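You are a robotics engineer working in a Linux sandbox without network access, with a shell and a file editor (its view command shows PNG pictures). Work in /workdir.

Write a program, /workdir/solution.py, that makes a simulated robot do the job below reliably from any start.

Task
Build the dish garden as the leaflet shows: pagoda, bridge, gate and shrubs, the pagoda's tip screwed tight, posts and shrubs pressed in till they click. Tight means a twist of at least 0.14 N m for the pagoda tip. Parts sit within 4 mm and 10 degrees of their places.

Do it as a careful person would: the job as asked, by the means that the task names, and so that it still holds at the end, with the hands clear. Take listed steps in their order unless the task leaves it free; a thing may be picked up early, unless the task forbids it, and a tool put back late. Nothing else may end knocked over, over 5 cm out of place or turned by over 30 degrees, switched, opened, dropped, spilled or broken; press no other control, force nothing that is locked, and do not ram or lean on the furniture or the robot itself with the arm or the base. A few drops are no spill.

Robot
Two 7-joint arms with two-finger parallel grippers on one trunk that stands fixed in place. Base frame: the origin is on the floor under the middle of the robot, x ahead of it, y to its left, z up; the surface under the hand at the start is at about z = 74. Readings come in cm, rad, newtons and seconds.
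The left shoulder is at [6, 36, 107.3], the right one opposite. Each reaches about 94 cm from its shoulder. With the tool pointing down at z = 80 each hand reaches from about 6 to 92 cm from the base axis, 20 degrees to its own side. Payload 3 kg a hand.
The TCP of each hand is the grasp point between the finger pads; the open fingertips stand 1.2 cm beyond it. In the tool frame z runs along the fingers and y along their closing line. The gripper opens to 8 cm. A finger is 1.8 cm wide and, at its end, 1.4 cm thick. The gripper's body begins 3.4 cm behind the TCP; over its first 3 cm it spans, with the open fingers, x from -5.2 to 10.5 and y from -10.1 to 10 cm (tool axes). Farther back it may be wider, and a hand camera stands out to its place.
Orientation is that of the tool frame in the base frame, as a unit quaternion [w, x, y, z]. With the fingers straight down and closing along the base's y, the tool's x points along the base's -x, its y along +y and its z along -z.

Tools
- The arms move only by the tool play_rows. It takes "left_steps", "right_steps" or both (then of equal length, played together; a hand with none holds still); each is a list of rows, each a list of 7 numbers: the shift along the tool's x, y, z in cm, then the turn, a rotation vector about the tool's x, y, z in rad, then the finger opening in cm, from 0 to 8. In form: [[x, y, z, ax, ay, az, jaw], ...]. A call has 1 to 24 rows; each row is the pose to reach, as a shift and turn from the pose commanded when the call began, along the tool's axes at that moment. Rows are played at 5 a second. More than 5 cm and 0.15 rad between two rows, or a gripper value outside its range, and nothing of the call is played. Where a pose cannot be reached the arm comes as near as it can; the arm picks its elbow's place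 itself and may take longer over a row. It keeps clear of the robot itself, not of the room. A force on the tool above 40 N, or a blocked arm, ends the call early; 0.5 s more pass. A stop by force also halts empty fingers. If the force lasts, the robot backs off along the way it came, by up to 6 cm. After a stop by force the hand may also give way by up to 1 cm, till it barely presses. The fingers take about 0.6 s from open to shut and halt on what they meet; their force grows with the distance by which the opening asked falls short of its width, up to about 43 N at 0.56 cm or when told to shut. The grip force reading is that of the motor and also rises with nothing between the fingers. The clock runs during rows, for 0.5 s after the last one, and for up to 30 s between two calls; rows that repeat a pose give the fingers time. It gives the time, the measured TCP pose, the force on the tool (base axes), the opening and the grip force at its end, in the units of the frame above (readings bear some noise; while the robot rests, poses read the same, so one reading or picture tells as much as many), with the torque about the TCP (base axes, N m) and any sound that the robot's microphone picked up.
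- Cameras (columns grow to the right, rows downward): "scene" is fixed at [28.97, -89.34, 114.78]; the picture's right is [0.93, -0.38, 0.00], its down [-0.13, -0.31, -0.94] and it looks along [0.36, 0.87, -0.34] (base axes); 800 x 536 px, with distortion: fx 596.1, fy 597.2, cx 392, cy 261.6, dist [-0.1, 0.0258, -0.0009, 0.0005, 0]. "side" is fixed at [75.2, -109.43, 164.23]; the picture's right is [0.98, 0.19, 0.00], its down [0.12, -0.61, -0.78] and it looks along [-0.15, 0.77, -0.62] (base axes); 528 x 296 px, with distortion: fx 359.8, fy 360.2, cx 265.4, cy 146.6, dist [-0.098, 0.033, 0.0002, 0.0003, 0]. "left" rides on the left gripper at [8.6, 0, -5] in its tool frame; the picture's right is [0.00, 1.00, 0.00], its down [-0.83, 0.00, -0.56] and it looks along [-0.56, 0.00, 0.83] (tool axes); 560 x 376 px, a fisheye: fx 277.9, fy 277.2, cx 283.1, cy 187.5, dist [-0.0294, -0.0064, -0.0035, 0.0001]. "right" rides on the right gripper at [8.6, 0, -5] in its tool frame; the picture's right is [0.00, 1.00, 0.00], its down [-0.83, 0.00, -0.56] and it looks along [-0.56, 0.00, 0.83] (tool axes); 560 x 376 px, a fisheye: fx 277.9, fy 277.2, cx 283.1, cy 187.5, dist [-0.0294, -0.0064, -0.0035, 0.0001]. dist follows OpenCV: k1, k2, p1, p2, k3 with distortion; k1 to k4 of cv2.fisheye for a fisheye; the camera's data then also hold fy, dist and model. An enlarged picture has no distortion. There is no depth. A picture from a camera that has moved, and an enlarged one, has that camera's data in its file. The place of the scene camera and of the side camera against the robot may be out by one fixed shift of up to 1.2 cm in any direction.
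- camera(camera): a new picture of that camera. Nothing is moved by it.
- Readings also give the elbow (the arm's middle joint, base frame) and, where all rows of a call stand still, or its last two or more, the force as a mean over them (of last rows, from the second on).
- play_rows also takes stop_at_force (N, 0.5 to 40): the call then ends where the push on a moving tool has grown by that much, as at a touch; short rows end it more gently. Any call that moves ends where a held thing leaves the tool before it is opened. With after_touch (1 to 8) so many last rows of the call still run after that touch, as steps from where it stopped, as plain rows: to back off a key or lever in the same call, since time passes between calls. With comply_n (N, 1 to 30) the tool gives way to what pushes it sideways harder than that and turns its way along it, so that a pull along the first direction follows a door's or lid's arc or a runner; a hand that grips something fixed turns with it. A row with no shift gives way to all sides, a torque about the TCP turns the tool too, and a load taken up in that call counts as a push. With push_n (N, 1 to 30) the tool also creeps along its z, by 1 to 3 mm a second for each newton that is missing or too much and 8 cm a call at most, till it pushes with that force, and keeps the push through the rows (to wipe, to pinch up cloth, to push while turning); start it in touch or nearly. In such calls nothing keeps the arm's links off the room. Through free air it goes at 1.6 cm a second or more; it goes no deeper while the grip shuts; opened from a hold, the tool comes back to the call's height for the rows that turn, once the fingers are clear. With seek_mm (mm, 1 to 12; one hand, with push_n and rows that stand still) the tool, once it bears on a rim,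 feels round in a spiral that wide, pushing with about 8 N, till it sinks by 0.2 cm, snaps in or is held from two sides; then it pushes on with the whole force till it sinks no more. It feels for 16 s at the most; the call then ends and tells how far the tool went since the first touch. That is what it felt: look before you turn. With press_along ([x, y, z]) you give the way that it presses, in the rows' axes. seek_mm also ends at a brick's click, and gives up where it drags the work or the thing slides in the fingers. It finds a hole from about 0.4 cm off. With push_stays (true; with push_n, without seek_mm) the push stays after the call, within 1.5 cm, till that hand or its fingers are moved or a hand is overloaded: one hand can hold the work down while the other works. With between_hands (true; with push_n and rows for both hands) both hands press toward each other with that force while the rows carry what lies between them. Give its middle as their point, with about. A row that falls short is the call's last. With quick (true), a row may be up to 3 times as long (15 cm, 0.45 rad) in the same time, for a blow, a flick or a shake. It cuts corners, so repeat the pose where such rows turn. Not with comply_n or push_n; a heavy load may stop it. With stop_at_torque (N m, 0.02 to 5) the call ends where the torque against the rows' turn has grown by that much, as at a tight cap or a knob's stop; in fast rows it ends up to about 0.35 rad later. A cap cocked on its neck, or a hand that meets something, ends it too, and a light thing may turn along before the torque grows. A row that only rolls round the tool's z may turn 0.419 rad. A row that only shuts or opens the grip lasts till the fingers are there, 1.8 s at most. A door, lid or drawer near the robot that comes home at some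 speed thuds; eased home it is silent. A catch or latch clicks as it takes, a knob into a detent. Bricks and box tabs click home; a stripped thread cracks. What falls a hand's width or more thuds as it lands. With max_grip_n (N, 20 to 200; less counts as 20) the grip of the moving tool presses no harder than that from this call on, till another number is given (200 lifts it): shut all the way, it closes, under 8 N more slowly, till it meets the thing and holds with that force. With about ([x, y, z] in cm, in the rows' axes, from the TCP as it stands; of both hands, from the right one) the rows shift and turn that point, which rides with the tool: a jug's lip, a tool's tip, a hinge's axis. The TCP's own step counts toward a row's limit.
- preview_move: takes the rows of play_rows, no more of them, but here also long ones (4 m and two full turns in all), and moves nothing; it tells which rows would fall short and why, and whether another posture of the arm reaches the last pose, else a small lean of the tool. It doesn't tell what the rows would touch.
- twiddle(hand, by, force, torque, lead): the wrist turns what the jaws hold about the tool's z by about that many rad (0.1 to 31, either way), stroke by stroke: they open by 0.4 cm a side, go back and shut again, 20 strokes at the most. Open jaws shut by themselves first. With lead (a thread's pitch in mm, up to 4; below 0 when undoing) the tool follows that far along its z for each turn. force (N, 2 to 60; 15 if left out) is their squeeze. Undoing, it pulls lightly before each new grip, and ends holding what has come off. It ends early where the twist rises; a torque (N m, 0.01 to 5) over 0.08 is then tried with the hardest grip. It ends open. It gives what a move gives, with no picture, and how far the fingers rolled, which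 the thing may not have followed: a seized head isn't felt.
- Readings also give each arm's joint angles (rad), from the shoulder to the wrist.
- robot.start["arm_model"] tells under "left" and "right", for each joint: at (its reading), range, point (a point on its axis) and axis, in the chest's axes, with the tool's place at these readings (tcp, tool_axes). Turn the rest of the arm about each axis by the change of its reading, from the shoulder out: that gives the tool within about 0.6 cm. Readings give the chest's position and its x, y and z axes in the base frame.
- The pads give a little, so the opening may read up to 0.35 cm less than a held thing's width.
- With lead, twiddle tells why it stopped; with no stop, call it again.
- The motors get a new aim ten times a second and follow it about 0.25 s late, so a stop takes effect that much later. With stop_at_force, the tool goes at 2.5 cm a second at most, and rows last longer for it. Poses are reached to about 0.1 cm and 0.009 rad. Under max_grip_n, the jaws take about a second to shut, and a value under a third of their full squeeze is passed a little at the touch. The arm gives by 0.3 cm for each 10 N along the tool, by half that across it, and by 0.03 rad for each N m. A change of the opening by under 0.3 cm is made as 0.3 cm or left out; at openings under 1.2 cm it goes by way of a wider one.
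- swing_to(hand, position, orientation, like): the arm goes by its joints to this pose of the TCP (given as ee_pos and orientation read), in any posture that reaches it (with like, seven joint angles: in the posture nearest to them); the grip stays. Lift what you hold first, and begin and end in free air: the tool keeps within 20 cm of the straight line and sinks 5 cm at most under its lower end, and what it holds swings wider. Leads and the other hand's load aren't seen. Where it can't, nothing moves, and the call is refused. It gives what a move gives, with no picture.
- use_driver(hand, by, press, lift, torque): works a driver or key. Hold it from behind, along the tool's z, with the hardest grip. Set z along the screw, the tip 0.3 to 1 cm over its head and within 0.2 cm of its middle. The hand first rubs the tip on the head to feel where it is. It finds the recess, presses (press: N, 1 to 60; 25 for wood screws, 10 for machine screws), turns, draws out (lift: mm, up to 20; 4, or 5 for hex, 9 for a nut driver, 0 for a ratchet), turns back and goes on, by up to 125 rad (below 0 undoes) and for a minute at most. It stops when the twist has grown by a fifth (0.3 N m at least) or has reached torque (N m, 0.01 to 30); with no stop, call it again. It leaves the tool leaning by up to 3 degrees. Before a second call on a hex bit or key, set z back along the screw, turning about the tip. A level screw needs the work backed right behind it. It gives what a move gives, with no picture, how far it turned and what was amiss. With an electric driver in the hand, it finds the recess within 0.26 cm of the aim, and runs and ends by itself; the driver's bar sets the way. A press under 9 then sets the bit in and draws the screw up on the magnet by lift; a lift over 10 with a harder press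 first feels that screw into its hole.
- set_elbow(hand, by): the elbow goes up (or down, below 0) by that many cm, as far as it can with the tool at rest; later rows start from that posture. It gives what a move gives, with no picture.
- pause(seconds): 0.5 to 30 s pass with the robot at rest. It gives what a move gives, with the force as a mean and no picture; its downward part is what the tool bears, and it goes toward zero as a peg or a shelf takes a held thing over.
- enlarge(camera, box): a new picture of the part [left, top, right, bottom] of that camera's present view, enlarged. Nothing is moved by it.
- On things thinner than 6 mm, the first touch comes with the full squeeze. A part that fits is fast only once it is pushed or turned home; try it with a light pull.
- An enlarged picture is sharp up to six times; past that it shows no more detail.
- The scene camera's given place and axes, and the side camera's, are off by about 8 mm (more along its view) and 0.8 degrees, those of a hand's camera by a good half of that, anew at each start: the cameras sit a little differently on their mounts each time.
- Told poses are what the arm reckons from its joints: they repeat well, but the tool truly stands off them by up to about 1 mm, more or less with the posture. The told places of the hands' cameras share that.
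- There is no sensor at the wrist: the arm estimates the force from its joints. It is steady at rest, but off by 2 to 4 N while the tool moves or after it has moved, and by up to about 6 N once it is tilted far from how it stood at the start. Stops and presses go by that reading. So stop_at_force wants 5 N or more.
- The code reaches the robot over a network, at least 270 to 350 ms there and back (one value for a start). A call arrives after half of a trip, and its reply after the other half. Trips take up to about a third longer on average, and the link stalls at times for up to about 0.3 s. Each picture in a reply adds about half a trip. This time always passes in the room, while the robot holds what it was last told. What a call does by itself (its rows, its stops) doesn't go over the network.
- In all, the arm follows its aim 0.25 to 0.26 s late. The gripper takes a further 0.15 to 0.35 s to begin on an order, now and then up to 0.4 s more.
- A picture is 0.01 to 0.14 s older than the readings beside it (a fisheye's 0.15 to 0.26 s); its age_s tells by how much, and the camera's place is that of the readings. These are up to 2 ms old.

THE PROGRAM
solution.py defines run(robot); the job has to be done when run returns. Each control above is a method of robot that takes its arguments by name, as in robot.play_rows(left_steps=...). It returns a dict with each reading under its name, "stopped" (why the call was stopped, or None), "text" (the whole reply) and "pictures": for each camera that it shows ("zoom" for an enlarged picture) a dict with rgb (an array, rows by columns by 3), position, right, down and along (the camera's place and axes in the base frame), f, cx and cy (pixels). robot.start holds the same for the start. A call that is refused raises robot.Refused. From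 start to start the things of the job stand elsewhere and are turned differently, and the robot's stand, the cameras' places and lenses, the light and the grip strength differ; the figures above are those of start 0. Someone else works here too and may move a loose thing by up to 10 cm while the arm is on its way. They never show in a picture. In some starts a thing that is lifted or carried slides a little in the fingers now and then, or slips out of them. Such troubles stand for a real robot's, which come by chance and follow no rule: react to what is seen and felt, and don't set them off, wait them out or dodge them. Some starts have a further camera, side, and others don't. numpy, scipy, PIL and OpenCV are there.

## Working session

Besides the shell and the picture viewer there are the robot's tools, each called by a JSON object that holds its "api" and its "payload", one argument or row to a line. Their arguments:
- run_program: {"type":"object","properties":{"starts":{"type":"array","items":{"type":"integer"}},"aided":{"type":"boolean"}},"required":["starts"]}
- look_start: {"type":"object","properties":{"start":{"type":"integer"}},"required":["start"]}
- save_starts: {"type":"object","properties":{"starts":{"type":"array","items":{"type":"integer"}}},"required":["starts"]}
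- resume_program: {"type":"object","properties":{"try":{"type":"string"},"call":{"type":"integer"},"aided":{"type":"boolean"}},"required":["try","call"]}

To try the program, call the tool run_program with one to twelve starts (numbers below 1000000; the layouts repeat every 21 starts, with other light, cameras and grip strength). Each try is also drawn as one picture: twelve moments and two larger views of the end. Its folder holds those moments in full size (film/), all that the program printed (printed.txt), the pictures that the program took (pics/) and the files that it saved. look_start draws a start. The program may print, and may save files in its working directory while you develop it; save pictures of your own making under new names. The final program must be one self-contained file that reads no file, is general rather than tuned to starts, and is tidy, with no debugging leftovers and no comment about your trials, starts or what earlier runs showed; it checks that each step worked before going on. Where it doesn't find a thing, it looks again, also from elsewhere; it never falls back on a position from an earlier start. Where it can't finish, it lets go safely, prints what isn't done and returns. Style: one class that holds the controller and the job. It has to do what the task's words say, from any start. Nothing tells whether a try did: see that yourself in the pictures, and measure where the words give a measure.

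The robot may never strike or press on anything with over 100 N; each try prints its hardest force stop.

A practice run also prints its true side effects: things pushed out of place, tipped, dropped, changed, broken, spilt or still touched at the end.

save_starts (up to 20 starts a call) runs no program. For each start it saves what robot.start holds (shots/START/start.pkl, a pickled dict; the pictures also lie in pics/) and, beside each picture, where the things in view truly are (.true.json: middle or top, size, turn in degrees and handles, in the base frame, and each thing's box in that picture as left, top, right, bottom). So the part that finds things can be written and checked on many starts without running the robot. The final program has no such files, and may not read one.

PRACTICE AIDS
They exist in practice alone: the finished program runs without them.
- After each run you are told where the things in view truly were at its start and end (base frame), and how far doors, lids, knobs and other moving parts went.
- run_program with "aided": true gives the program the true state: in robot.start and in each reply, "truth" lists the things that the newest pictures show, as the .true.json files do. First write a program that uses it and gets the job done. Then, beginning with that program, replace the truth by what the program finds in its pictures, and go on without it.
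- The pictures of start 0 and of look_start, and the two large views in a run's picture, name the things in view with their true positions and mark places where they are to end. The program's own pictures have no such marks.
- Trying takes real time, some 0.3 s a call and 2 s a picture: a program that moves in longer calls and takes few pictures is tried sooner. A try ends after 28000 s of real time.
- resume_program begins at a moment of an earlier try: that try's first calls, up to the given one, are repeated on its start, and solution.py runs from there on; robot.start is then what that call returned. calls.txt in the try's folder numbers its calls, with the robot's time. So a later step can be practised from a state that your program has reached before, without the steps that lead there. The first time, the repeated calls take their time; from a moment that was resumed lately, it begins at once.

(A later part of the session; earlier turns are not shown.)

```bash
cd /workdir && cat p6_*.py
```

```text
# ---------------------------------------------------------------------------------- finding

def rays(view, uv):
    """The directions in which pixels look."""
    flat_uv = (np.asarray(uv, float) - (view.cx, view.cy)) / (view.fx, view.fy)
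    seen = np.linalg.norm(flat_uv, axis=-1, keepdims=True) + 1e-9
    slope = seen
    if view.lens == "fisheye":
        for _ in range(6):
            slope = np.minimum(seen / np.polyval([*view.dist[::-1], 1], slope ** 2), 1.3)
        slope = np.tan(slope)
    return unit(np.concatenate([flat_uv * slope / seen, np.ones_like(seen)], -1)) @ view.T[:3, :3].T


def on_level(view, uv, z):
    """Where the rays of pixels meet the level z."""
    direction, eye = rays(view, uv), view.T[:3, 3]
    return eye + direction * (z - eye[2]) / np.minimum(direction[..., 2:], -0.05)


def colour_masks(image, white):
    logs = np.log((image + 4) / (white + 4))
    red, blue, light = logs[..., 0] - logs[..., 1], logs[..., 2] - logs[..., 1], logs.mean(2)
    neutral = np.maximum(np.abs(red), np.abs(blue)) < 0.1
    shade = light - ndimage.maximum_filter(np.where(neutral, light, -1).clip(-0.35, 0.1), image.shape[0] // 4)
    crimson = (red > 0.8) & (blue > 0.01)
    return {"red": (red > 0.47) & ~crimson, "crimson": crimson,
            "leaf": (red < -0.25) & (blue < -0.72), "pond": (red < -0.45) & (blue > 0.15),
            "lawn": (red < -0.17) & (blue < -0.25), "brass": (np.abs(red - 0.19) < 0.3) & (blue < -0.56),
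            "wood": (np.abs(red - 0.3) < 0.17) & (np.abs(blue + 0.41) < 0.16),
            "dark": (np.abs(red - 0.14) < 0.21) & (np.abs(blue + 0.09) < 0.17)
            & (shade < np.where(np.minimum(red, -blue) > 0.07, -0.25, -0.42))}


def colour_map(view, shrink=1, level=TABLE + 0.5):
    """The view at a coarser pitch: a mask for each colour, and where nothing known hides the level."""
    image = cv2.resize(view.smooth, None, fx=1 / shrink, fy=1 / shrink, interpolation=cv2.INTER_AREA)
    pixels = (np.stack(np.meshgrid(*map(np.arange, image.shape[1::-1])), -1) + 0.5) * shrink - 0.5
    ground = on_level(view, pixels, level)
    covered = hidden(view.T[:3, 3], ground[::2, ::2].reshape(-1, 3), view.screens, -0.15)
    free = ~covered.reshape(ground[::2, ::2].shape[:2]).repeat(2, 0).repeat(2, 1)[:len(image), :image.shape[1]]
    return SimpleNamespace(masks=colour_masks(image, view.white), free=free, shrink=shrink, pixels=pixels, ground=ground)


def blobs(view, colour, smallest, largest, within):
    """The middle pixels of the patches of a colour whose area on the table (cm²) is in the given range."""
    chart = view.chart
    mask = chart.masks[colour] & chart.free & within
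    area = np.abs(np.cross(*np.gradient(chart.ground, axis=(0, 1)))[..., 2])
    labels, count = ndimage.label(ndimage.binary_closing(mask) | mask)
    sizes = ndimage.sum(area, labels, np.arange(count) + 1)
    return [np.average(chart.pixels[labels == k + 1], 0, area[labels == k + 1])
            for k in np.argsort(-sizes) if smallest < sizes[k] < largest]


def match(view, paint, middle, guesses, radius):
    """Slide each guessed pose over the picture by up to radius (cm) till its colours fit best.

    Returns (score, pose) for each, best first. A score of 1 says that every patch is filled with its
    colour and that the colour ends at the patch's border.
    """
    size = max(np.ptp(np.concatenate([points for _, points in paint]), axis=0))
    scale = view.fx / np.linalg.norm(carry(guesses[0], middle) - view.T[:3, 3])
    chart = colour_map(view, max(1.0, scale * max(size / 60, 0.1)), carry(guesses[0], middle)[2])
    scale /= chart.shrink
    band, slide = 2 * int(max(0.35, size / 20) * scale) + 1, int(radius * scale)
    margin = int((size + 2) * scale) + slide
    colours = {colour for colour, _ in paint if colour in chart.masks}
    maps = {c: np.pad(np.where(chart.free, chart.masks[c], 0.3).astype(np.float32), margin, constant_values=0.3)
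            for c in colours}
    results = []
    for T in guesses:
        pieces = sorted(((c, carry(T, points)) for c, points in paint),
                        key=lambda piece: -np.linalg.norm(piece[1].mean(0) - view.T[:3, 3]) if len(paint) > 2 else 0)
        outlines = [(project(view, points) + 0.5) / chart.shrink - 0.5 + margin for _, points in pieces]
        low = np.floor(np.concatenate(outlines).min(0)).astype(int) - band
        high = np.ceil(np.concatenate(outlines).max(0)).astype(int) + band
        if (low < slide).any() or (high + slide > np.array(chart.free.shape[::-1]) + 2 * margin).any():
            continue
        canvas = np.zeros((high - low)[::-1], np.uint8)
        for (colour, _), points in zip(pieces, outlines):
            cv2.fillConvexPoly(canvas, cv2.convexHull(np.round((points - low) * 16).astype(np.int32)),
                               1 + sorted(colours).index(colour) if colour in colours else 99, shift=4)
        scores, total = np.zeros((2 * slide + 1,) * 2, np.float32), 1e-6
        for index, colour in enumerate(sorted(colours)):
            inside = canvas == index + 1
            around = cv2.dilate(inside.astype(np.uint8), np.ones((band, band), np.uint8)).astype(bool) & ~inside
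            if inside.any():
                stencil = (inside / inside.sum() - around / around.sum()).astype(np.float32)
                window = maps[colour][low[1] - slide:high[1] + slide, low[0] - slide:high[0] + slide]
                scores += np.sqrt(inside.sum()) * cv2.matchTemplate(window, stencil, cv2.TM_CCORR)
                total += np.sqrt(inside.sum())
        _, score, _, best = cv2.minMaxLoc(scores)
        point = carry(T, middle)
        found = on_level(view, project(view, point)[0] + (np.array(best) - slide) * chart.shrink, point[2])
        results.append((score / total, moved(T, found - point)))
    return sorted(results, key=lambda result: -result[0])


def likeness(view, kind, T):
    """How well the colours in the view agree with a part at T, from 0 to 1."""
    return max([0.0] + [score for score, _ in match(view, kind.paint, kind.shape.middle, [T], 0)])


def filled(view, kind, T):
    """The share of a part's visible body at T that has the part's colour."""
    points, masks = carry(T, kind.core), colour_masks(view.smooth, view.white)
    mask = masks["red"] | masks["crimson"] if kind.colour in ("red", "crimson") else masks[kind.colour]
    points = points[in_sight(view, points)]
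    return sample(mask.astype(np.float32), project(view, points)).mean() if len(points) > 10 else 0.0


def poses_at(view, uv, kind, rest, floor):
    """The poses in which a part could lie on the floor in the given way, its middle seen at the pixel uv."""
    R = resting(kind, rest)
    span = 360 // kind.turns if abs(rest[2, 2]) > 0.95 else 360
    x, y, _ = on_level(view, uv, floor + centre(kind, R)[2])
    return [flat(x, y, floor, yaw) @ R for yaw in np.arange(0, span, 15 if kind.radius < 3.5 else 9)]


def refine(view, kind, T, trust=0.0):
    """Measure a resting part that lies near T: (merit, pose). With trust, its colours count for less."""
    middle = centre(kind, T)
    turned = [pose(middle) @ turn(Z, a) @ pose(-middle) @ T for a in range(-18, 19, 6)]
    best = (0.0, T)
    for radius in (0, 0.5, 1.3) if trust else (0, 1.3):
        for guess in search(view, kind.shape, turned, radius, 2) if radius else [T]:
            found, share = fit([view], kind.shape, guess, (0.5, 0.5, 0.02, 0.3, 0.3, 8), 0.3)
            edges = np.clip(0.2 + 2.4 * evidence([view], kind.shape, found), 0, 1)
            colours = min(1.0, trust + 1.25 * likeness(view, kind, found))
            best = max(best, (share * edges * colours, found), key=lambda b: b[0])
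        if best[0] > 0.85:
            break
    return best


def fit_leaning(view, kind, T):
    """Fit a part that leans on something: it may turn every way, but its lowest point keeps its level."""
    level = lowest(kind, T)
    for reach in (0.8, 0.3):
        T = fit([view], kind.shape, T, (0.6, 0.6, 0.6, 12, 12, 12), reach)[0]
        sight = centre(kind, T) - view.T[:3, 3]
        T = moved(T, sight * (level - lowest(kind, T)) / sight[2])
    return T


def edge_on(view, kind, T):
    """Whether the view shows a thin part only by its edge, which does not tell which way up it is."""
    return np.ptp(kind.hull[:, 1]) < 1 and abs(unit(centre(kind, T) - view.T[:3, 3]) @ T[:3, 1]) < 0.25


def identify(view, uv, kind, floors, rests, trust=0.0):
    """The best reading of the view as a part of this kind near the pixel uv, in one of the rests: (merit, pose).

    floors(point, doubt) gives the levels on which something within doubt of a point may lie.
    A shrub's crown alone makes a doubtful find.
    """
    best = (0.0, None)
    for floor, rest in itertools.product(floors(on_level(view, uv, TABLE + 2), 2.5), rests):
        ranked = match(view, kind.paint, kind.shape.middle, poses_at(view, uv, kind, rest, floor), 1 + kind.radius / 3)
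        tried, leaning = [], any(rest is lean for lean in kind.leans)
        if ranked and kind.leafy and floor in floors(centre(kind, ranked[0][1]), 0.0):
            best = max(best, (0.48 * filled(view, kind, ranked[0][1]), ranked[0][1]), key=lambda b: b[0])
        for score, T in ranked:
            if score < max(0.35, ranked[0][0] - 0.12, best[0] - 0.25) or len(tried) == 2:
                break
            if all(twist(nearest_alike(kind, T, other), other) > 25 for other in tried):
                tried.append(T)
                merit, T = refine(view, kind, fit_leaning(view, kind, T) if leaning else T, trust)
                merit -= 0.04 * (rest is not rests[0]) + 0.08 * leaning + 0.3 * edge_on(view, kind, T)
                if floor in floors(centre(kind, T), 0.0):
                    best = max(best, (merit, T), key=lambda b: b[0])
    return best


def screens_in(view, boxes):
    """The solids of those boxes that may show in the view."""
    field = np.degrees(np.arctan(np.hypot(*view.rgb.shape[:2]) / 2 / view.fx)) if view.lens == "pinhole" else 90
    solids = []
    for B, half, margin in boxes:
        toward, size = B[:3, 3] - view.T[:3, 3], np.linalg.norm(half + margin)
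        if angle(toward, view.T[:3, 2]) < field + np.degrees(np.arcsin(min(1, size / np.linalg.norm(toward)))):
            solids.append(box_solid(B, half, margin))
    return solids


def table_colour(view):
    points = np.array([(x, y, TABLE) for x in range(40, 58, 2) for y in range(-44, 45, 3)])
    return np.median(sample(view.smooth, project(view, points[in_sight(view, points)])), 0)


def on_table(points, wall):
    return (np.abs(points[..., 0] - 65) < 41) & (points[..., 1] > -64) & (points[..., 1] < wall)


def find_board(views, kind, colour, level, wall):
    """The pose of the dish or the rack in wide views, or None."""
    best = (0.35, None)
    for view in views:
        for uv in blobs(view, colour, 150, 1200, on_table(view.chart.ground, wall)):
            x, y, _ = on_level(view, uv, TABLE + level)
            guesses = [flat(x, y, TABLE, yaw) for yaw in range(0, 360, 6)]
            for score, T in match(view, kind.paint, Z * level, guesses, 5)[:1]:
                T, share = fit([view], kind.shape, T, (1, 1, 0.05, 0.1, 0.1, 4), 0.8)
                best = max(best, (score * share, T), key=lambda b: b[0])
    return best[1]


def sight_dish(view, T):
    """The dish's pose as one view shows it, and the share of its edges that were found.

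    The lawn's border is fitted first, since the double edge of the rim can mislead.
    """
    masks = colour_masks(view.smooth, view.white)
    green = cv2.GaussianBlur(200 * (masks["lawn"] | masks["pond"]).astype(np.float32), (0, 0), 1.5)
    green = altered(view, smooth=green[..., None])
    T = (match(view, DISH.paint, Z * LAWN, [T], 4) + [(0, T)])[0][1]
    guesses = [fit([green], LAWN_BORDER, T, (1, 1, 1, 0.6, 0.6, 1.5), 0.8)[0], T]
    return max((fit([view], DISH.shape, guess, (0.5,) * 6, reach) for guess in guesses for reach in (0.2, 0.5)),
               key=lambda found: found[1])


def find_leaflet(views, dish):
    """The pose of the leaflet, which stands behind the dish, or None."""
    guesses = [flat(dish[0, 3] + x, dish[1, 3] + y, TABLE, yaw)
               for x in (12, 17, 22, 27) for y in range(-12, 13, 6) for yaw in range(-99, -80, 3)]
    fits = [fit(views, LEAFLET.shape, T, (2, 2, 0.05, 0.1, 0.1, 4), 1.2)
            for view in views for T in search(view, LEAFLET.shape, guesses, 3, 2)]
    return max(fits + [(None, 0.6)], key=lambda found: found[1])[0]


def find_wall(views):
    """Where the bare table ends on the left."""
    ys = np.arange(45, 76, 0.5)
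    grid = np.array([[(x, y, TABLE) for x in range(40, 96, 2)] for y in ys])
    wood = seen = 0
    for view in views:
        visible = in_sight(view, grid.reshape(-1, 3), 12).reshape(grid.shape[:2])
        colour = np.log((sample(view.smooth, project(view, grid.reshape(-1, 3))) + 4) / (view.white + 4))
        wood = wood + (visible & (colour[:, 0] - colour[:, 2] > 0.3).reshape(visible.shape)).sum(1)
        seen = seen + visible.sum(1)
    return ys[np.argmax(np.append(wood[:-1] > 0.6 * seen[:-1], True))]
```

```bash
cd /workdir && sed -n 1,520p p7_job.py
```

```text
# -------------------------------------------------------------------------------------- job

class Setback(Exception):
    """Something did not go as planned; the job looks again and plans anew."""


def cheapest(plans):
    return min(plans, key=lambda plan: plan.cost)


class Gardener:
    """The controller of both hands, and the job."""

    def __init__(self, robot):
        self.robot, start = robot, robot.start
        chest = frame(start["chest position"], start["chest axes"])
        self.hands = [SimpleNamespace(name=name, side=side, arm=make_arm(start["arm_model"][name], chest), load=None,
                                      firm=True, jaw=start[name + "_gripper_width"]) for name, side in zip(HANDS, (1, -1))]
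        self.clicked = False
        self.read(start)
        for hand in self.hands:
            hand.lens = make_view(start["pictures"][hand.name])
            hand.mount, hand.eye, hand.white = inv(hand.T) @ hand.lens.told, np.eye(4), None
        self.dish = self.rack = self.leaflet = None
        self.wall = 55.0
        self.steps = leaflet_steps()
        self.things = [SimpleNamespace(name=step.name, kind=KINDS[step.name], T=None, last=None, fell=False, sure=0.0,
                                       moves=0, fumbles=0) for step in self.steps]
        self.surveyed, self.searched, self.shunned = False, False, []
        self.chance = np.random.default_rng(0)

    # ---------------------------------------------------------------------------- controls

    def read(self, reply):
        self.reply = reply
        self.clicked |= "snap" in str(reply.get("heard"))
        for hand in self.hands:
            w, *xyz = reply[hand.name + "_orientation"]
            hand.T = pose(reply[hand.name + "_ee_pos"], Rotation.from_quat([*xyz, w]).as_rotvec())
            hand.joints = np.array(reply[hand.name + "_joint angles"])
            hand.width = reply[hand.name + "_gripper_width"]
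        for hand in self.hands:
            if hand.load:
                hand.load.T = hand.T @ hand.grasp
                if hand.width < 0.25:
                    thing, hand.load = hand.load, None
                    self.lose(thing, "slipped out of the fingers", fell=True)

    def lose(self, thing, why, fell=False):
        thing.last, thing.T, thing.sure = centre(thing.kind, thing.T), None, 0.0
        thing.fell |= fell
        self.searched = False
        raise Setback(f"the {thing.name} {why}")

    def call(self, control, **arguments):
        try:
            return getattr(self.robot, control)(**arguments)
        except self.robot.Refused as refusal:
            raise Setback(f"{control} was refused: {refusal}") from None

    def play(self, hand, poses, jaw=None, **options):
        """Move through the poses. Returns whether the last one was reached."""
        hand.jaw = hand.jaw if jaw is None else jaw
        for chunk in (poses[i:i + 24] for i in range(0, len(poses), 24)):
            steps = [inv(hand.T) @ T for T in chunk]
            rows = [[*T[:3, 3].tolist(), *rotvec_of(T).tolist(), float(hand.jaw)] for T in steps]
            self.read(self.call("play_rows", **{hand.name + "_steps": rows}, **options))
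            if hand.load and "left the tool" in str(self.reply["stopped"]):
                self.play(hand, [hand.T] * 16)
                raise Setback(f"the {hand.load.name} shifted in the fingers")
            if self.reply["stopped"] or gap(hand.T, chunk[-1]) > 0.8 or twist(hand.T, chunk[-1]) > 1.1:
                return False
        return True

    def go(self, hand, T, step=3.5, jaw=None, **options):
        return self.play(hand, line(hand.T, T, step) + [T], jaw, **options)

    def approach(self, hand, P):
        """Move gently to P. The force reading is rough, so a stop counts only if it comes twice, and not at the outset."""
        start = hand.T
        for force in (7, 8, 11, 15, 20):
            before = hand.T
            if self.go(hand, P, 0.3, stop_at_force=force) or gap(hand.T, P) < 0.3:
                return True
            if gap(hand.T, before) < 0.3 and gap(hand.T, start) > 0.8:
                break
        return False

    def rise(self, hand, by):
        return self.go(hand, moved(hand.T, Z * by), 1.5)

    def back_off(self, hand):
        """Rise till the fingers, at any opening, or the part in them are clear of everything."""
        boxes = boxes_at(hand.grasp, hand.load.kind.boxes) if hand.load else [box(1.8, 11, -3.5, 1.2)]
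        lifts = np.arange(4.0, 18.0)
        room = clearance([moved(hand.T, Z * z) for z in lifts], boxes, self.obstacles(hand.load))
        self.rise(hand, lifts[np.argmax(room > 0.6)])

    def settle(self, hand, T):
        for _ in range(4):
            self.play(hand, line(hand.T, T, 1.0) + [T, T], stop_at_force=14)
            if gap(hand.T, T) < 0.035 or self.reply["stopped"]:
                break

    def set_jaw(self, hand, jaw, **options):
        self.play(hand, [hand.T] * 2, jaw, **options)

    def other(self, hand):
        return self.hands[hand is self.hands[0]]

    # ----------------------------------------------------------------------------- the room

    def fixtures(self):
        pairs = ((DISH, self.dish), (RACK, self.rack), (LEAFLET, self.leaflet))
        return [(kind, T) for kind, T in pairs if T is not None]

    def thing_boxes(self, *skip):
        return [b for thing in self.things if thing.T is not None and all(thing is not s for s in skip)
                for b in boxes_at(thing.T, thing.kind.boxes)]

    def parts_at(self, kind, T):
        return [thing for thing in self.things if thing.kind is kind and thing.T is not None and gap(thing.T, T) < 1]

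    def obstacles(self, *skip):
        room = [box(300, 300, TABLE - 20, TABLE), box(300, 10, TABLE, 170, y=self.wall + 5)]
        return room + [b for kind, T in self.fixtures() for b in boxes_at(T, kind.boxes)] + self.thing_boxes(*skip)

    def arm_boxes(self, hand, T=None):
        """The hand and the forearm as they stand, or as they would at T."""
        joints = [hand.joints] if T is None else natural(hand.arm, [T])[0]
        return (boxes_at(hand.T if T is None else T, body_boxes() + finger_boxes(hand.width))
                + boxes_at(forearm_poses(hand.arm, np.array(joints))[0], FOREARM))

    def arm_room(self, hand, joints, obstacles, far=3.0):
        """For each posture, the forearm's gap to the obstacles, or the elbow's to the wall, which it may drift toward."""
        elbow = forward(hand.arm, joints)[2][:, 3, 1] + 5 * np.abs(joints[:, 2])
        return np.minimum(clearance(forearm_poses(hand.arm, joints), FOREARM, obstacles, far), 2 * (self.wall - 13 - elbow))

    def floors(self, point, doubt):
        """The levels on which something within doubt of a point may lie."""
        levels = [TABLE]
        for T, half, level in ((self.dish, (15, 10), LAWN), (self.rack, (10.5, 10.2), 1.95)):
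            outside = 9.0 if T is None else (np.abs(carry(inv(T), point)[:2]) - half).max()
            levels = [TABLE + level] if outside < -doubt else levels + [TABLE + level] * int(outside < doubt)
        return levels

    def loose(self, name=None):
        return [thing for thing in self.things
                if name in (None, thing.name) and all(step.thing is not thing for step in self.steps)]

    def base(self, step):
        """What the step's part is fitted into: the thing if it is one, its kind and pose, and the part's goal."""
        if step.name != "railing":
            return None, DISH, self.dish, self.dish @ step.seat
        deck = next(s for s in self.steps if s.name == "deck")
        return deck.thing, deck.thing.kind, deck.thing.T, deck.thing.T @ inv(deck.seat) @ step.seat

    def goal(self, step):
        return self.base(step)[3]

    def aim(self, step):
        """The pose in which the part goes in. A far railing uses its slot's play to lean toward the arms."""
        goal = self.goal(step)
        return goal @ turn(X, 3 * np.sign(goal[0, 1]) * (step.name == "railing" and goal[0, 3] > 79.5))

    # ------------------------------------------------------------------------------- moving

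    def rate(self, hand, poses, widths, skip, rise):
        """A cost for going down to each tool pose from rise above it; inf where that can't be done."""
        poses, obstacles = np.array(poses), self.obstacles(skip)
        widths = np.broadcast_to(widths, len(poses))
        keys = np.round(np.c_[poses.reshape(-1, 16), widths] * 40).astype(int)
        _, first, back = np.unique(keys, axis=0, return_index=True, return_inverse=True)
        poses, widths = poses[first], widths[first]
        cost = np.where(poses[:, 2, 2] < 0.1, 0.0, np.inf)
        for lift, width in itertools.product((0, rise / 2, rise), np.unique(widths)):
            index = np.flatnonzero(np.isfinite(cost) & (widths == width))
            if len(index):
                lifted = shift(z=lift) @ poses[index]
                room = np.minimum(clearance(lifted, body_boxes(), obstacles, 1.5) / 1.5,
                                  3 * clearance(lifted, finger_boxes(width + 0.7), obstacles, 0.5))
                cost[index] = np.maximum(cost[index], np.interp(room, (-0.15, 0.1, 1), (8, 0.9, 0), left=np.inf))
        for lift in (0, rise):
            index = np.flatnonzero(np.isfinite(cost))
            if len(index):
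                joints, posture = natural(hand.arm, shift(z=lift) @ poses[index])
                room = self.arm_room(hand, joints, obstacles)
                cost[index] += np.where(room > 0, posture / 2 + np.maximum(0, 1.5 - room) / 3, np.inf)
        for name, T in self.shunned:
            cost += 1.5 * (name == hand.name) * (np.abs((poses - T) * [12, 12, 12, 1]).max((1, 2)) < 2.2)
        return (cost + 0.015 * np.maximum(0, -hand.side * poses[:, 1, 3]))[back.ravel()]

    def find_path(self, hand, start, joints, target, then):
        """The lowest clear way to the target from which the arm can go on through then: (path, joints)."""
        other = self.arm_boxes(self.other(hand))
        obstacles = self.obstacles(hand.load) + [(B, half, margin + 1.5) for B, half, margin in other]
        boxes = body_boxes() + finger_boxes(hand.width if hand.load else max(hand.jaw, hand.width))
        boxes += boxes_at(hand.grasp, hand.load.kind.boxes) if hand.load else []
        limit = natural(hand.arm, [[target, *then][-1]])[1][0] + 0.7
        ends = clearance([start, target], boxes, obstacles)
        low, top = sorted((start[2, 3], target[2, 3]))
        for z in [low, (low + top) / 2, top] + [top + h for h in (3, 6, 10, 15, 21, 28) if top + h < 116]:
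            A, B = (moved(T, Z * max(0, z - T[2, 3])) for T in (start, target))
            for ease in (1, 0.5, 0.25):
                legs = line(start, A, 3), route(hand.arm, A, B, ease), line(B, target, 3)
                path = [T for leg in legs for T in leg]
                dense = [blend(a, b, s) for a, b in zip([start] + path, path) for s in (1 / 3, 2 / 3, 1)]
                aside = np.array([[np.linalg.norm((T - E)[:2, 3]) + twist(T, E) / 10 for E in (start, target)]
                                  for T in dense])
                if (clearance(dense, boxes, obstacles) < (ends - 0.15 + 0.3 * aside).min(1).clip(max=1.5)).any():
                    continue
                postures, cost = follow(hand.arm, joints, path + list(then))
                if np.isfinite(cost).all() and cost[-1] < limit and self.arm_room(hand, postures, obstacles).min() > 0:
                    return path, postures[len(path) - 1]
        return None, None

    def way(self, hand, target, then=()):
        """A clear path to the target, by way of a high spot if need be, or None."""
        path = self.find_path(hand, hand.T, hand.joints, target, then)[0]
        for x, y, z in ((52, 24, 104), (44, 34, 110), (62, 30, 108)):
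            if path is None:
                hub = tool_at((x, hand.side * y, z))
                first, joints = self.find_path(hand, hand.T, hand.joints, hub, ())
                second = first and self.find_path(hand, hub, joints, target, then)[0]
                path = second and first + second
        return path

    def withdraw(self, hand):
        """Take a hand back to its own side, if there is a way."""
        for turned, y in itertools.product((DOWN, hand.T), (min(hand.side * 54, self.wall - 14), hand.side * 38)):
            if (path := self.way(hand, pose((42, y, 110), rotvec_of(turned)))) and self.play(hand, path):
                return

    def travel(self, hand, target, then=(), jaw=None):
        if gap(hand.T, target) < 0.5 and twist(hand.T, target) < 1 and jaw in (None, hand.jaw):
            return
        hand.jaw = hand.jaw if jaw is None else jaw
        other, path = self.other(hand), self.way(hand, target, then)
        for remedy in (lambda: self.raise_elbow(hand), lambda: other.load or self.withdraw(other),
                       lambda: self.turn_ahead(hand, target), lambda: self.unwind(hand)):
            if path is None:
                remedy()
                path = self.way(hand, target, then)
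        if path is None or not self.play(hand, path + [target]):
            self.shunned += [(hand.name, T) for T in [target, *then[-1:]]]
            raise Setback(f"the {hand.name} hand did not get to its place")

    def raise_elbow(self, hand):
        if abs(hand.joints[2]) > 0.3:
            self.read(self.call("set_elbow", hand=hand.name, by=25))

    def turn_ahead(self, hand, target):
        """Turn the hand as the target wants it, in free air; the elbow drifts aside in a long turn, and is raised again."""
        self.play(hand, self.way(hand, pose((52, hand.side * 20, 106), rotvec_of(target))) or [])
        self.raise_elbow(hand)

    def unwind(self, hand):
        """Bring the arm back into its usual posture, high over its own side of the table."""
        self.rise(hand, max(0.1, 104 - hand.T[2, 3]))
        hub = tool_at((50, hand.side * 28, 108))
        *xyz, w = Rotation.from_matrix(hub[:3, :3]).as_quat().tolist()
        self.read(self.call("swing_to", hand=hand.name, position=hub[:3, 3].tolist(), orientation=[w, *xyz],
                            like=natural(hand.arm, [hub])[0][0].tolist()))

    def aimed(self, hand, point, spin, tilt, distance):
        """The tool pose from which the hand's camera looks at a point."""
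        T = tool_at((0, 0, 0), spin, tilt)
        return moved(T, point - carry(T @ hand.mount, Z * distance))

    def park(self, hand, work, kind, T):
        """Take the hand out of the way of the other's work poses, to where it best adds to that one's view of a part at T."""
        other, focus = self.other(hand), T[:3, 3] - Z
        busy = [self.arm_boxes(other, P) for P in work]
        spots = [hand.T] + [self.aimed(hand, focus, hand.side * spin, tilt, distance) for spin in range(-140, 61, 20)
                            for tilt in (8, 30) for distance in (30, 40, 52)]
        joints, posture = natural(hand.arm, spots)
        obstacles = sum(busy, self.obstacles(other.load))
        room = np.minimum(clearance(spots, body_boxes() + finger_boxes(0), obstacles, 6),
                          self.arm_room(hand, joints, obstacles, 6))
        cost = np.where(room > 2, (6 - room) / 4 + posture / 3, np.inf)
        solids = [box_solid(*b) for b in self.thing_boxes(*self.parts_at(kind, T), other.load) + busy[-1]]
        known = np.diag([6, 400, 6, 9000, 60, 9000] if kind.long else [16, 16, 16, 130, 130, 130])
        known = known + insight(altered(other.lens, T=work[-1] @ other.mount, screens=solids), kind.shape, T)
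        for k in np.flatnonzero(np.isfinite(cost)):
            eye = spots[k] @ hand.mount
            doubt = np.diag(np.linalg.inv(known + insight(altered(hand.lens, T=eye, screens=solids), kind.shape, T)))
            cost[k] += ((12 + 12 * kind.long) * np.sqrt(doubt @ [1, 1, 0.3, 4, 4, 0])
                        + 3 * (angle(focus - eye[:3, 3], eye[:3, 2]) > 20)
                        + 0.25 * (k > 0) + 0.01 * max(0, 15 - hand.side * spots[k][1, 3]))
        hand.jaw = 0.0
        for k in np.argsort(cost)[:5]:
            path = k and np.isfinite(cost[k]) and self.way(hand, spots[k])
            if (k == 0 and np.isfinite(cost[0])) or (path and self.play(hand, path + [spots[k]])):
                return
        self.withdraw(hand)

    def make_room(self, hand, T):
        """Withdraw the other hand if it is in the way of this one's pose T."""
        if clearance([np.eye(4)], self.arm_boxes(hand, T), self.arm_boxes(self.other(hand)), 7)[0] < 5:
            self.withdraw(self.other(hand))

    def watch(self, hand, point, spin, tilt, distance):
        """Point the hand's camera at a point, if the arm can. Returns whether it did."""
        T = self.aimed(hand, point, spin, tilt, distance)
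        if self.rate(hand, [T], 0.0, None, 2)[0] > 4:
            return False
        self.make_room(hand, T)
        self.travel(hand, T, jaw=0.0)
        return True

    # ------------------------------------------------------------------------------ looking

    def view_of(self, hand, picture, skip):
        """A picture with the solids that hide parts of it: the hands and all known things but skip."""
        boxes = boxes_at(hand.T, finger_boxes(hand.width + 0.2) + body_boxes()[:1]) + self.arm_boxes(self.other(hand))
        view = make_view(picture, hand.eye, hand.white, hand.name)
        view.screens = screens_in(view, boxes + self.thing_boxes(*skip))
        return view

    def photo(self, hand, *skip):
        return self.view_of(hand, self.call("camera", camera=hand.name)["pictures"][hand.name], skip)

    def zoom(self, hand, point, radius, *skip):
        """An enlarged view of what lies within radius of the point."""
        lens = hand.lens
        lens.T = hand.T @ hand.mount @ hand.eye
        size = np.array(lens.rgb.shape[1::-1])
        half = np.clip(lens.fx * radius / np.linalg.norm(point - lens.T[:3, 3]), size[0] / 12, size[1] / 2 - 2)
        middle = np.clip(project(lens, point)[0], half + 1, size - half - 1)
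        reply = self.call("enlarge", camera=hand.name, box=[int(v) for v in (*(middle - half), *(middle + half))])
        return self.view_of(hand, reply["pictures"]["zoom"], skip)

    def close_up(self, hand, point, radius, *skip):
        """An enlarged view in which the dish, the rack and the leaflet hide things too."""
        view = self.zoom(hand, point, radius, *skip)
        view.screens += screens_in(view, [b for kind, T in self.fixtures() for b in boxes_at(T, kind.boxes)])
        return view

    def lookouts(self):
        """Poses from which the hand cameras see the table; the first four see all of it."""
        spots = ((56, 18, 108, 0, -10), (68, 38, 106, 0, 0), (44, 36, 104, 0, -20), (76, 22, 108, 50, -15),
                 (62, 34, 104, -70, 0), (78, 42, 104, -35, 0))
        return [(hand, tool_at((x, hand.side * y, z), hand.side * spin, tilt))
                for x, y, z, spin, tilt in spots for hand in self.hands]

    def lookouts_near(self, point):
        """Poses from which the hand cameras see what lies round a point, from up to three sides."""
        spots = []
        for spin, tilt in ((0, -20), (-80, -10), (70, -10)):
            options = [(hand, self.aimed(hand, np.r_[point[:2], TABLE], hand.side * (spin + more), tilt, distance))
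                       for hand in self.hands for more in (0, -25) for distance in (33, 40)]
            costs = [self.rate(hand, [T], 0.0, None, 2)[0] for hand, T in options]
            spots += [options[np.argmin(costs)]] if min(costs) < 4 else []
        return spots

    def look_out(self, hand, T):
        self.make_room(hand, T)
        self.travel(hand, T, jaw=0.0)
        view = self.photo(hand, *self.doubtful())
        if hand.white is None:
            view.white = hand.white = table_colour(view)
        view.chart = colour_map(view)
        return view

    def find_fixtures(self, views):
        self.wall = find_wall(views)
        if self.rack is None or not any(step.tries for step in self.steps if step.name == "railing"):
            self.rack = find_board(views, RACK, "wood", 1.95, self.wall - 1)
        self.leaflet = find_leaflet(views, self.dish)

    def survey(self):
        """Find the dish, the rack, the leaflet and the wall, and calibrate the cameras on the dish."""
        views, dish = [], None
        for count, (hand, T) in enumerate(self.lookouts(), 1):
            views.append(self.look_out(hand, T))
            dish = find_board(views, DISH, "lawn", LAWN, self.wall) if count >= 4 else None
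            if dish is not None:
                self.move_dish(dish)
                self.find_fixtures(views)
                if self.rack is not None and self.leaflet is not None:
                    break
        if dish is None:
            raise Setback("the dish is nowhere to be seen")
        self.calibrate_cameras()
        for view in views:
            view.T = view.told @ self.hands[HANDS.index(view.name)].eye
            view.chart = colour_map(view)
        self.find_fixtures(views)
        self.surveyed = True

    def calibrate_cameras(self):
        middle, views = carry(self.dish, Z * LAWN), []
        for hand in self.hands:
            for spin, tilt, distance in ((0, -20, 31), (50, -20, 32), (-85, -10, 33), (-30, 15, 44)):
                if any(self.watch(hand, middle, hand.side * spin, tilt + 4 * more, distance + more) for more in (0, 3, 6, 9)):
                    views.append(self.zoom(hand, middle, 17))
        sightings = [sight_dish(view, self.dish) for view in views]
        clear = [(view, T) for view, (T, share) in zip(views, sightings) if share > 0.85]
        if any(sum(view.name == hand.name for view, _ in clear) < 2 for hand in self.hands):
            raise Setback("the dish does not show clearly")
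        dish, eyes = calibrate(*zip(*clear), DISH.shape, self.dish)
        self.move_dish(dish)
        for hand, eye in zip(self.hands, eyes):
            hand.eye = eye

    def confirm(self, hand, thing):
        """Measure a resting part anew with one camera. Returns whether it is still about there."""
        kind, point = thing.kind, centre(thing.kind, thing.T)
        view = self.close_up(hand, point, kind.radius + 1.5, thing)
        merit, T = refine(view, kind, thing.T, 0.7)
        if merit < 0.8:
            crown = (kind.leafy * min(thing.sure, 0.8) * filled(view, kind, thing.T), thing.T)
            rests = likely_rests(kind, True) if thing.fell else kind.rests
            merit, T = max((merit, T), crown, identify(view, project(view, point)[0], kind, self.floors, rests, 0.4),
                           key=lambda found: found[0])
        there = merit > (0.35 if np.linalg.norm(centre(kind, T) - point) < 0.7 else 0.6)
        if there:
            thing.T, thing.sure = unrolled(kind, T), merit
        return there

    def find_parts(self):
        """Look round till every part is found; a doubtful find may give way to a better one."""
        near = [spot for thing in self.doubtful() if thing.last is not None for spot in self.lookouts_near(thing.last)]
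        for count, (hand, T) in enumerate(near + self.lookouts()):
            if all(thing.T is not None and count >= 4 for thing in self.doubtful()):
                return
            view = self.look_out(hand, T)
            view.screens += screens_in(view, boxes_at(self.leaflet, LEAFLET.boxes)) if self.leaflet is not None else []
            view.chart = colour_map(view)
            ground, eye = view.chart.ground, view.T[:3, 3]
            within = on_table(ground, self.wall + 1) & (np.linalg.norm(ground - eye, axis=2) < 1.45 * (eye[2] - TABLE))
            for colour in ("crimson", "leaf", "red", "wood", "dark", "brass"):
                for uv in blobs(view, colour, 2.0, 110, within):
                    self.examine(hand, view, uv, colour)
        for thing in self.doubtful():
            thing.fell = True

    def doubtful(self):
        return [thing for thing in self.loose() if thing.T is None or thing.sure <= thing.kind.proof]

    def examine(self, hand, view, uv, colour):
        """Take a close look at a patch of colour, and note the missing part that it turns out to be."""
        wanted = [thing for thing in self.doubtful() if thing.kind.colour == colour]
        point = on_level(view, uv, TABLE + 1.5)
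        known = screens_in(view, self.thing_boxes(*self.doubtful()))
        if not wanted or hidden(view.T[:3, 3], point[None], known, -0.3)[0]:
            return
        point = on_level(view, uv, self.floors(point, 0.0)[0] + 1.5)
        close = self.close_up(hand, point, 2.5 + max(thing.kind.radius for thing in wanted), *self.doubtful())
        fell, uv = any(thing.fell for thing in wanted), project(close, point)[0]
        merit, T, kind = max(((*identify(close, uv, kind, self.floors, likely_rests(kind, fell)), kind)
                              for name, kind in KINDS.items() if any(thing.name == name for thing in wanted)),
                             key=lambda found: found[0])
        if merit > kind.proof - 0.25:
            here = [thing for thing in wanted if thing.T is not None
                    and np.linalg.norm(centre(thing.kind, thing.T) - centre(kind, T)) < 2.5]
            if all(thing.sure < merit for thing in here):
                for thing in here:
                    thing.T = None
                thing = min((t for t in wanted if t.kind is kind), key=lambda t: t.sure * (t.T is not None))
                if thing.T is None or thing.sure < merit:
                    thing.T, thing.sure = unrolled(kind, T), merit
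        for thing in wanted:
            if thing.T is None and thing.kind is kind and thing.sure < merit:
                thing.last, thing.sure = centre(kind, T), merit

    def find_rack_parts(self):
        """Look at the rack's holders for the parts that are not yet known."""
        hand, middle = self.hands[int(self.rack[1, 3] < 0)], carry(self.rack, Z * 4)
        if any(self.watch(hand, middle, spin, 5, 36) for spin in (0, 20, -20)):
            for name, place in RACK_PLACES:
                twins, T = self.loose(name), self.rack @ place
                missing = [thing for thing in twins if thing.T is None]
                if missing and all(thing.T is None or gap(thing.T, T) > 1.5 for thing in twins):
                    missing[0].T = T
                    missing[0].T = missing[0].T if self.confirm(hand, missing[0]) else None

    def move_dish(self, T):
        for step in self.steps:
            if step.thing:
                step.thing.T = T @ inv(self.dish) @ step.thing.T
        self.dish = T

    def close_views(self, hand, step, thing, T):
        """Both hands' views of a part at T over its place, each aligned on what the part goes into.

        If the near hand sees too little of that, its view is aligned on the part, as the other hand sees it.
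        """
        base, kind, B, goal = self.base(step)
        point = centre(thing.kind, T)
        reach = (point[2] - min(goal[2, 3], TABLE + LAWN + 3)) / 2
        views = [self.zoom(hand, point, thing.kind.radius + 3, thing, base),
                 self.zoom(self.other(hand), point - Z * reach, reach + thing.kind.radius + 2, thing, base)]
        aligned = []
        for view in views:
            same = [altered(view, screens=view.screens + screens_in(view, boxes_at(T, thing.kind.boxes)))]
            seen = best_fit(same, kind.shape, round_about(B, view.T, 0.3), (0.15, 0.15, 0.15, 0.1, 0.1, 0.3), 0.2)
            view.screens += [place_solid(B, planes) for planes in kind.shape.solids]
            view.screens += [box_solid(*box(300, 300, TABLE, TABLE + LAWN - 0.2))]
            if evidence(same, kind.shape, seen) > 0.18 and view.T[2, 3] > goal[2, 3] + step.entry:
                view.T = B @ inv(seen) @ view.T
                aligned.append(view)
        if not aligned:
            self.surveyed = base is not None
            self.review()
            raise Setback(f"the place for the {thing.name} does not show where it was")
        if aligned[0] is views[0]:
            return aligned
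        seen = fit(views[:1], thing.kind.shape, T, (0.3, 0.3, 0.3, 3, 3, 3), 0.3)[0]
        views[0].T = fit(aligned, thing.kind.shape, seen, (0.15, 0.15, 0.15, 0, 0, 0), 0.3)[0] @ inv(seen) @ views[0].T
        return views

    def measure_held(self, hand, views):
        """Update how the part sits in the fingers. Returns whether the views show it."""
        kind, T, axes = hand.load.kind, hand.load.T, hand.T[:3, :3]
        sway = 5 if kind.round else 0.4 if hand.firm else 8
        near = round_about(T, hand.T @ ON_FLANK, 0.25)
        slid = [moved(hand.T @ turn(Y, a) @ hand.caught, -Z * down) for a in (0, 8, -8, 17, -17, 27, -27, 38, -38)
                for down in (0, 0.5, 1.1, 1.7, -1, -2)]
        slid += [hand.T @ hand.caught @ shift(x) for x in (-2, -1.5, -1, -0.5, 0.5, 1, 1.5, 2) if not kind.round]
```

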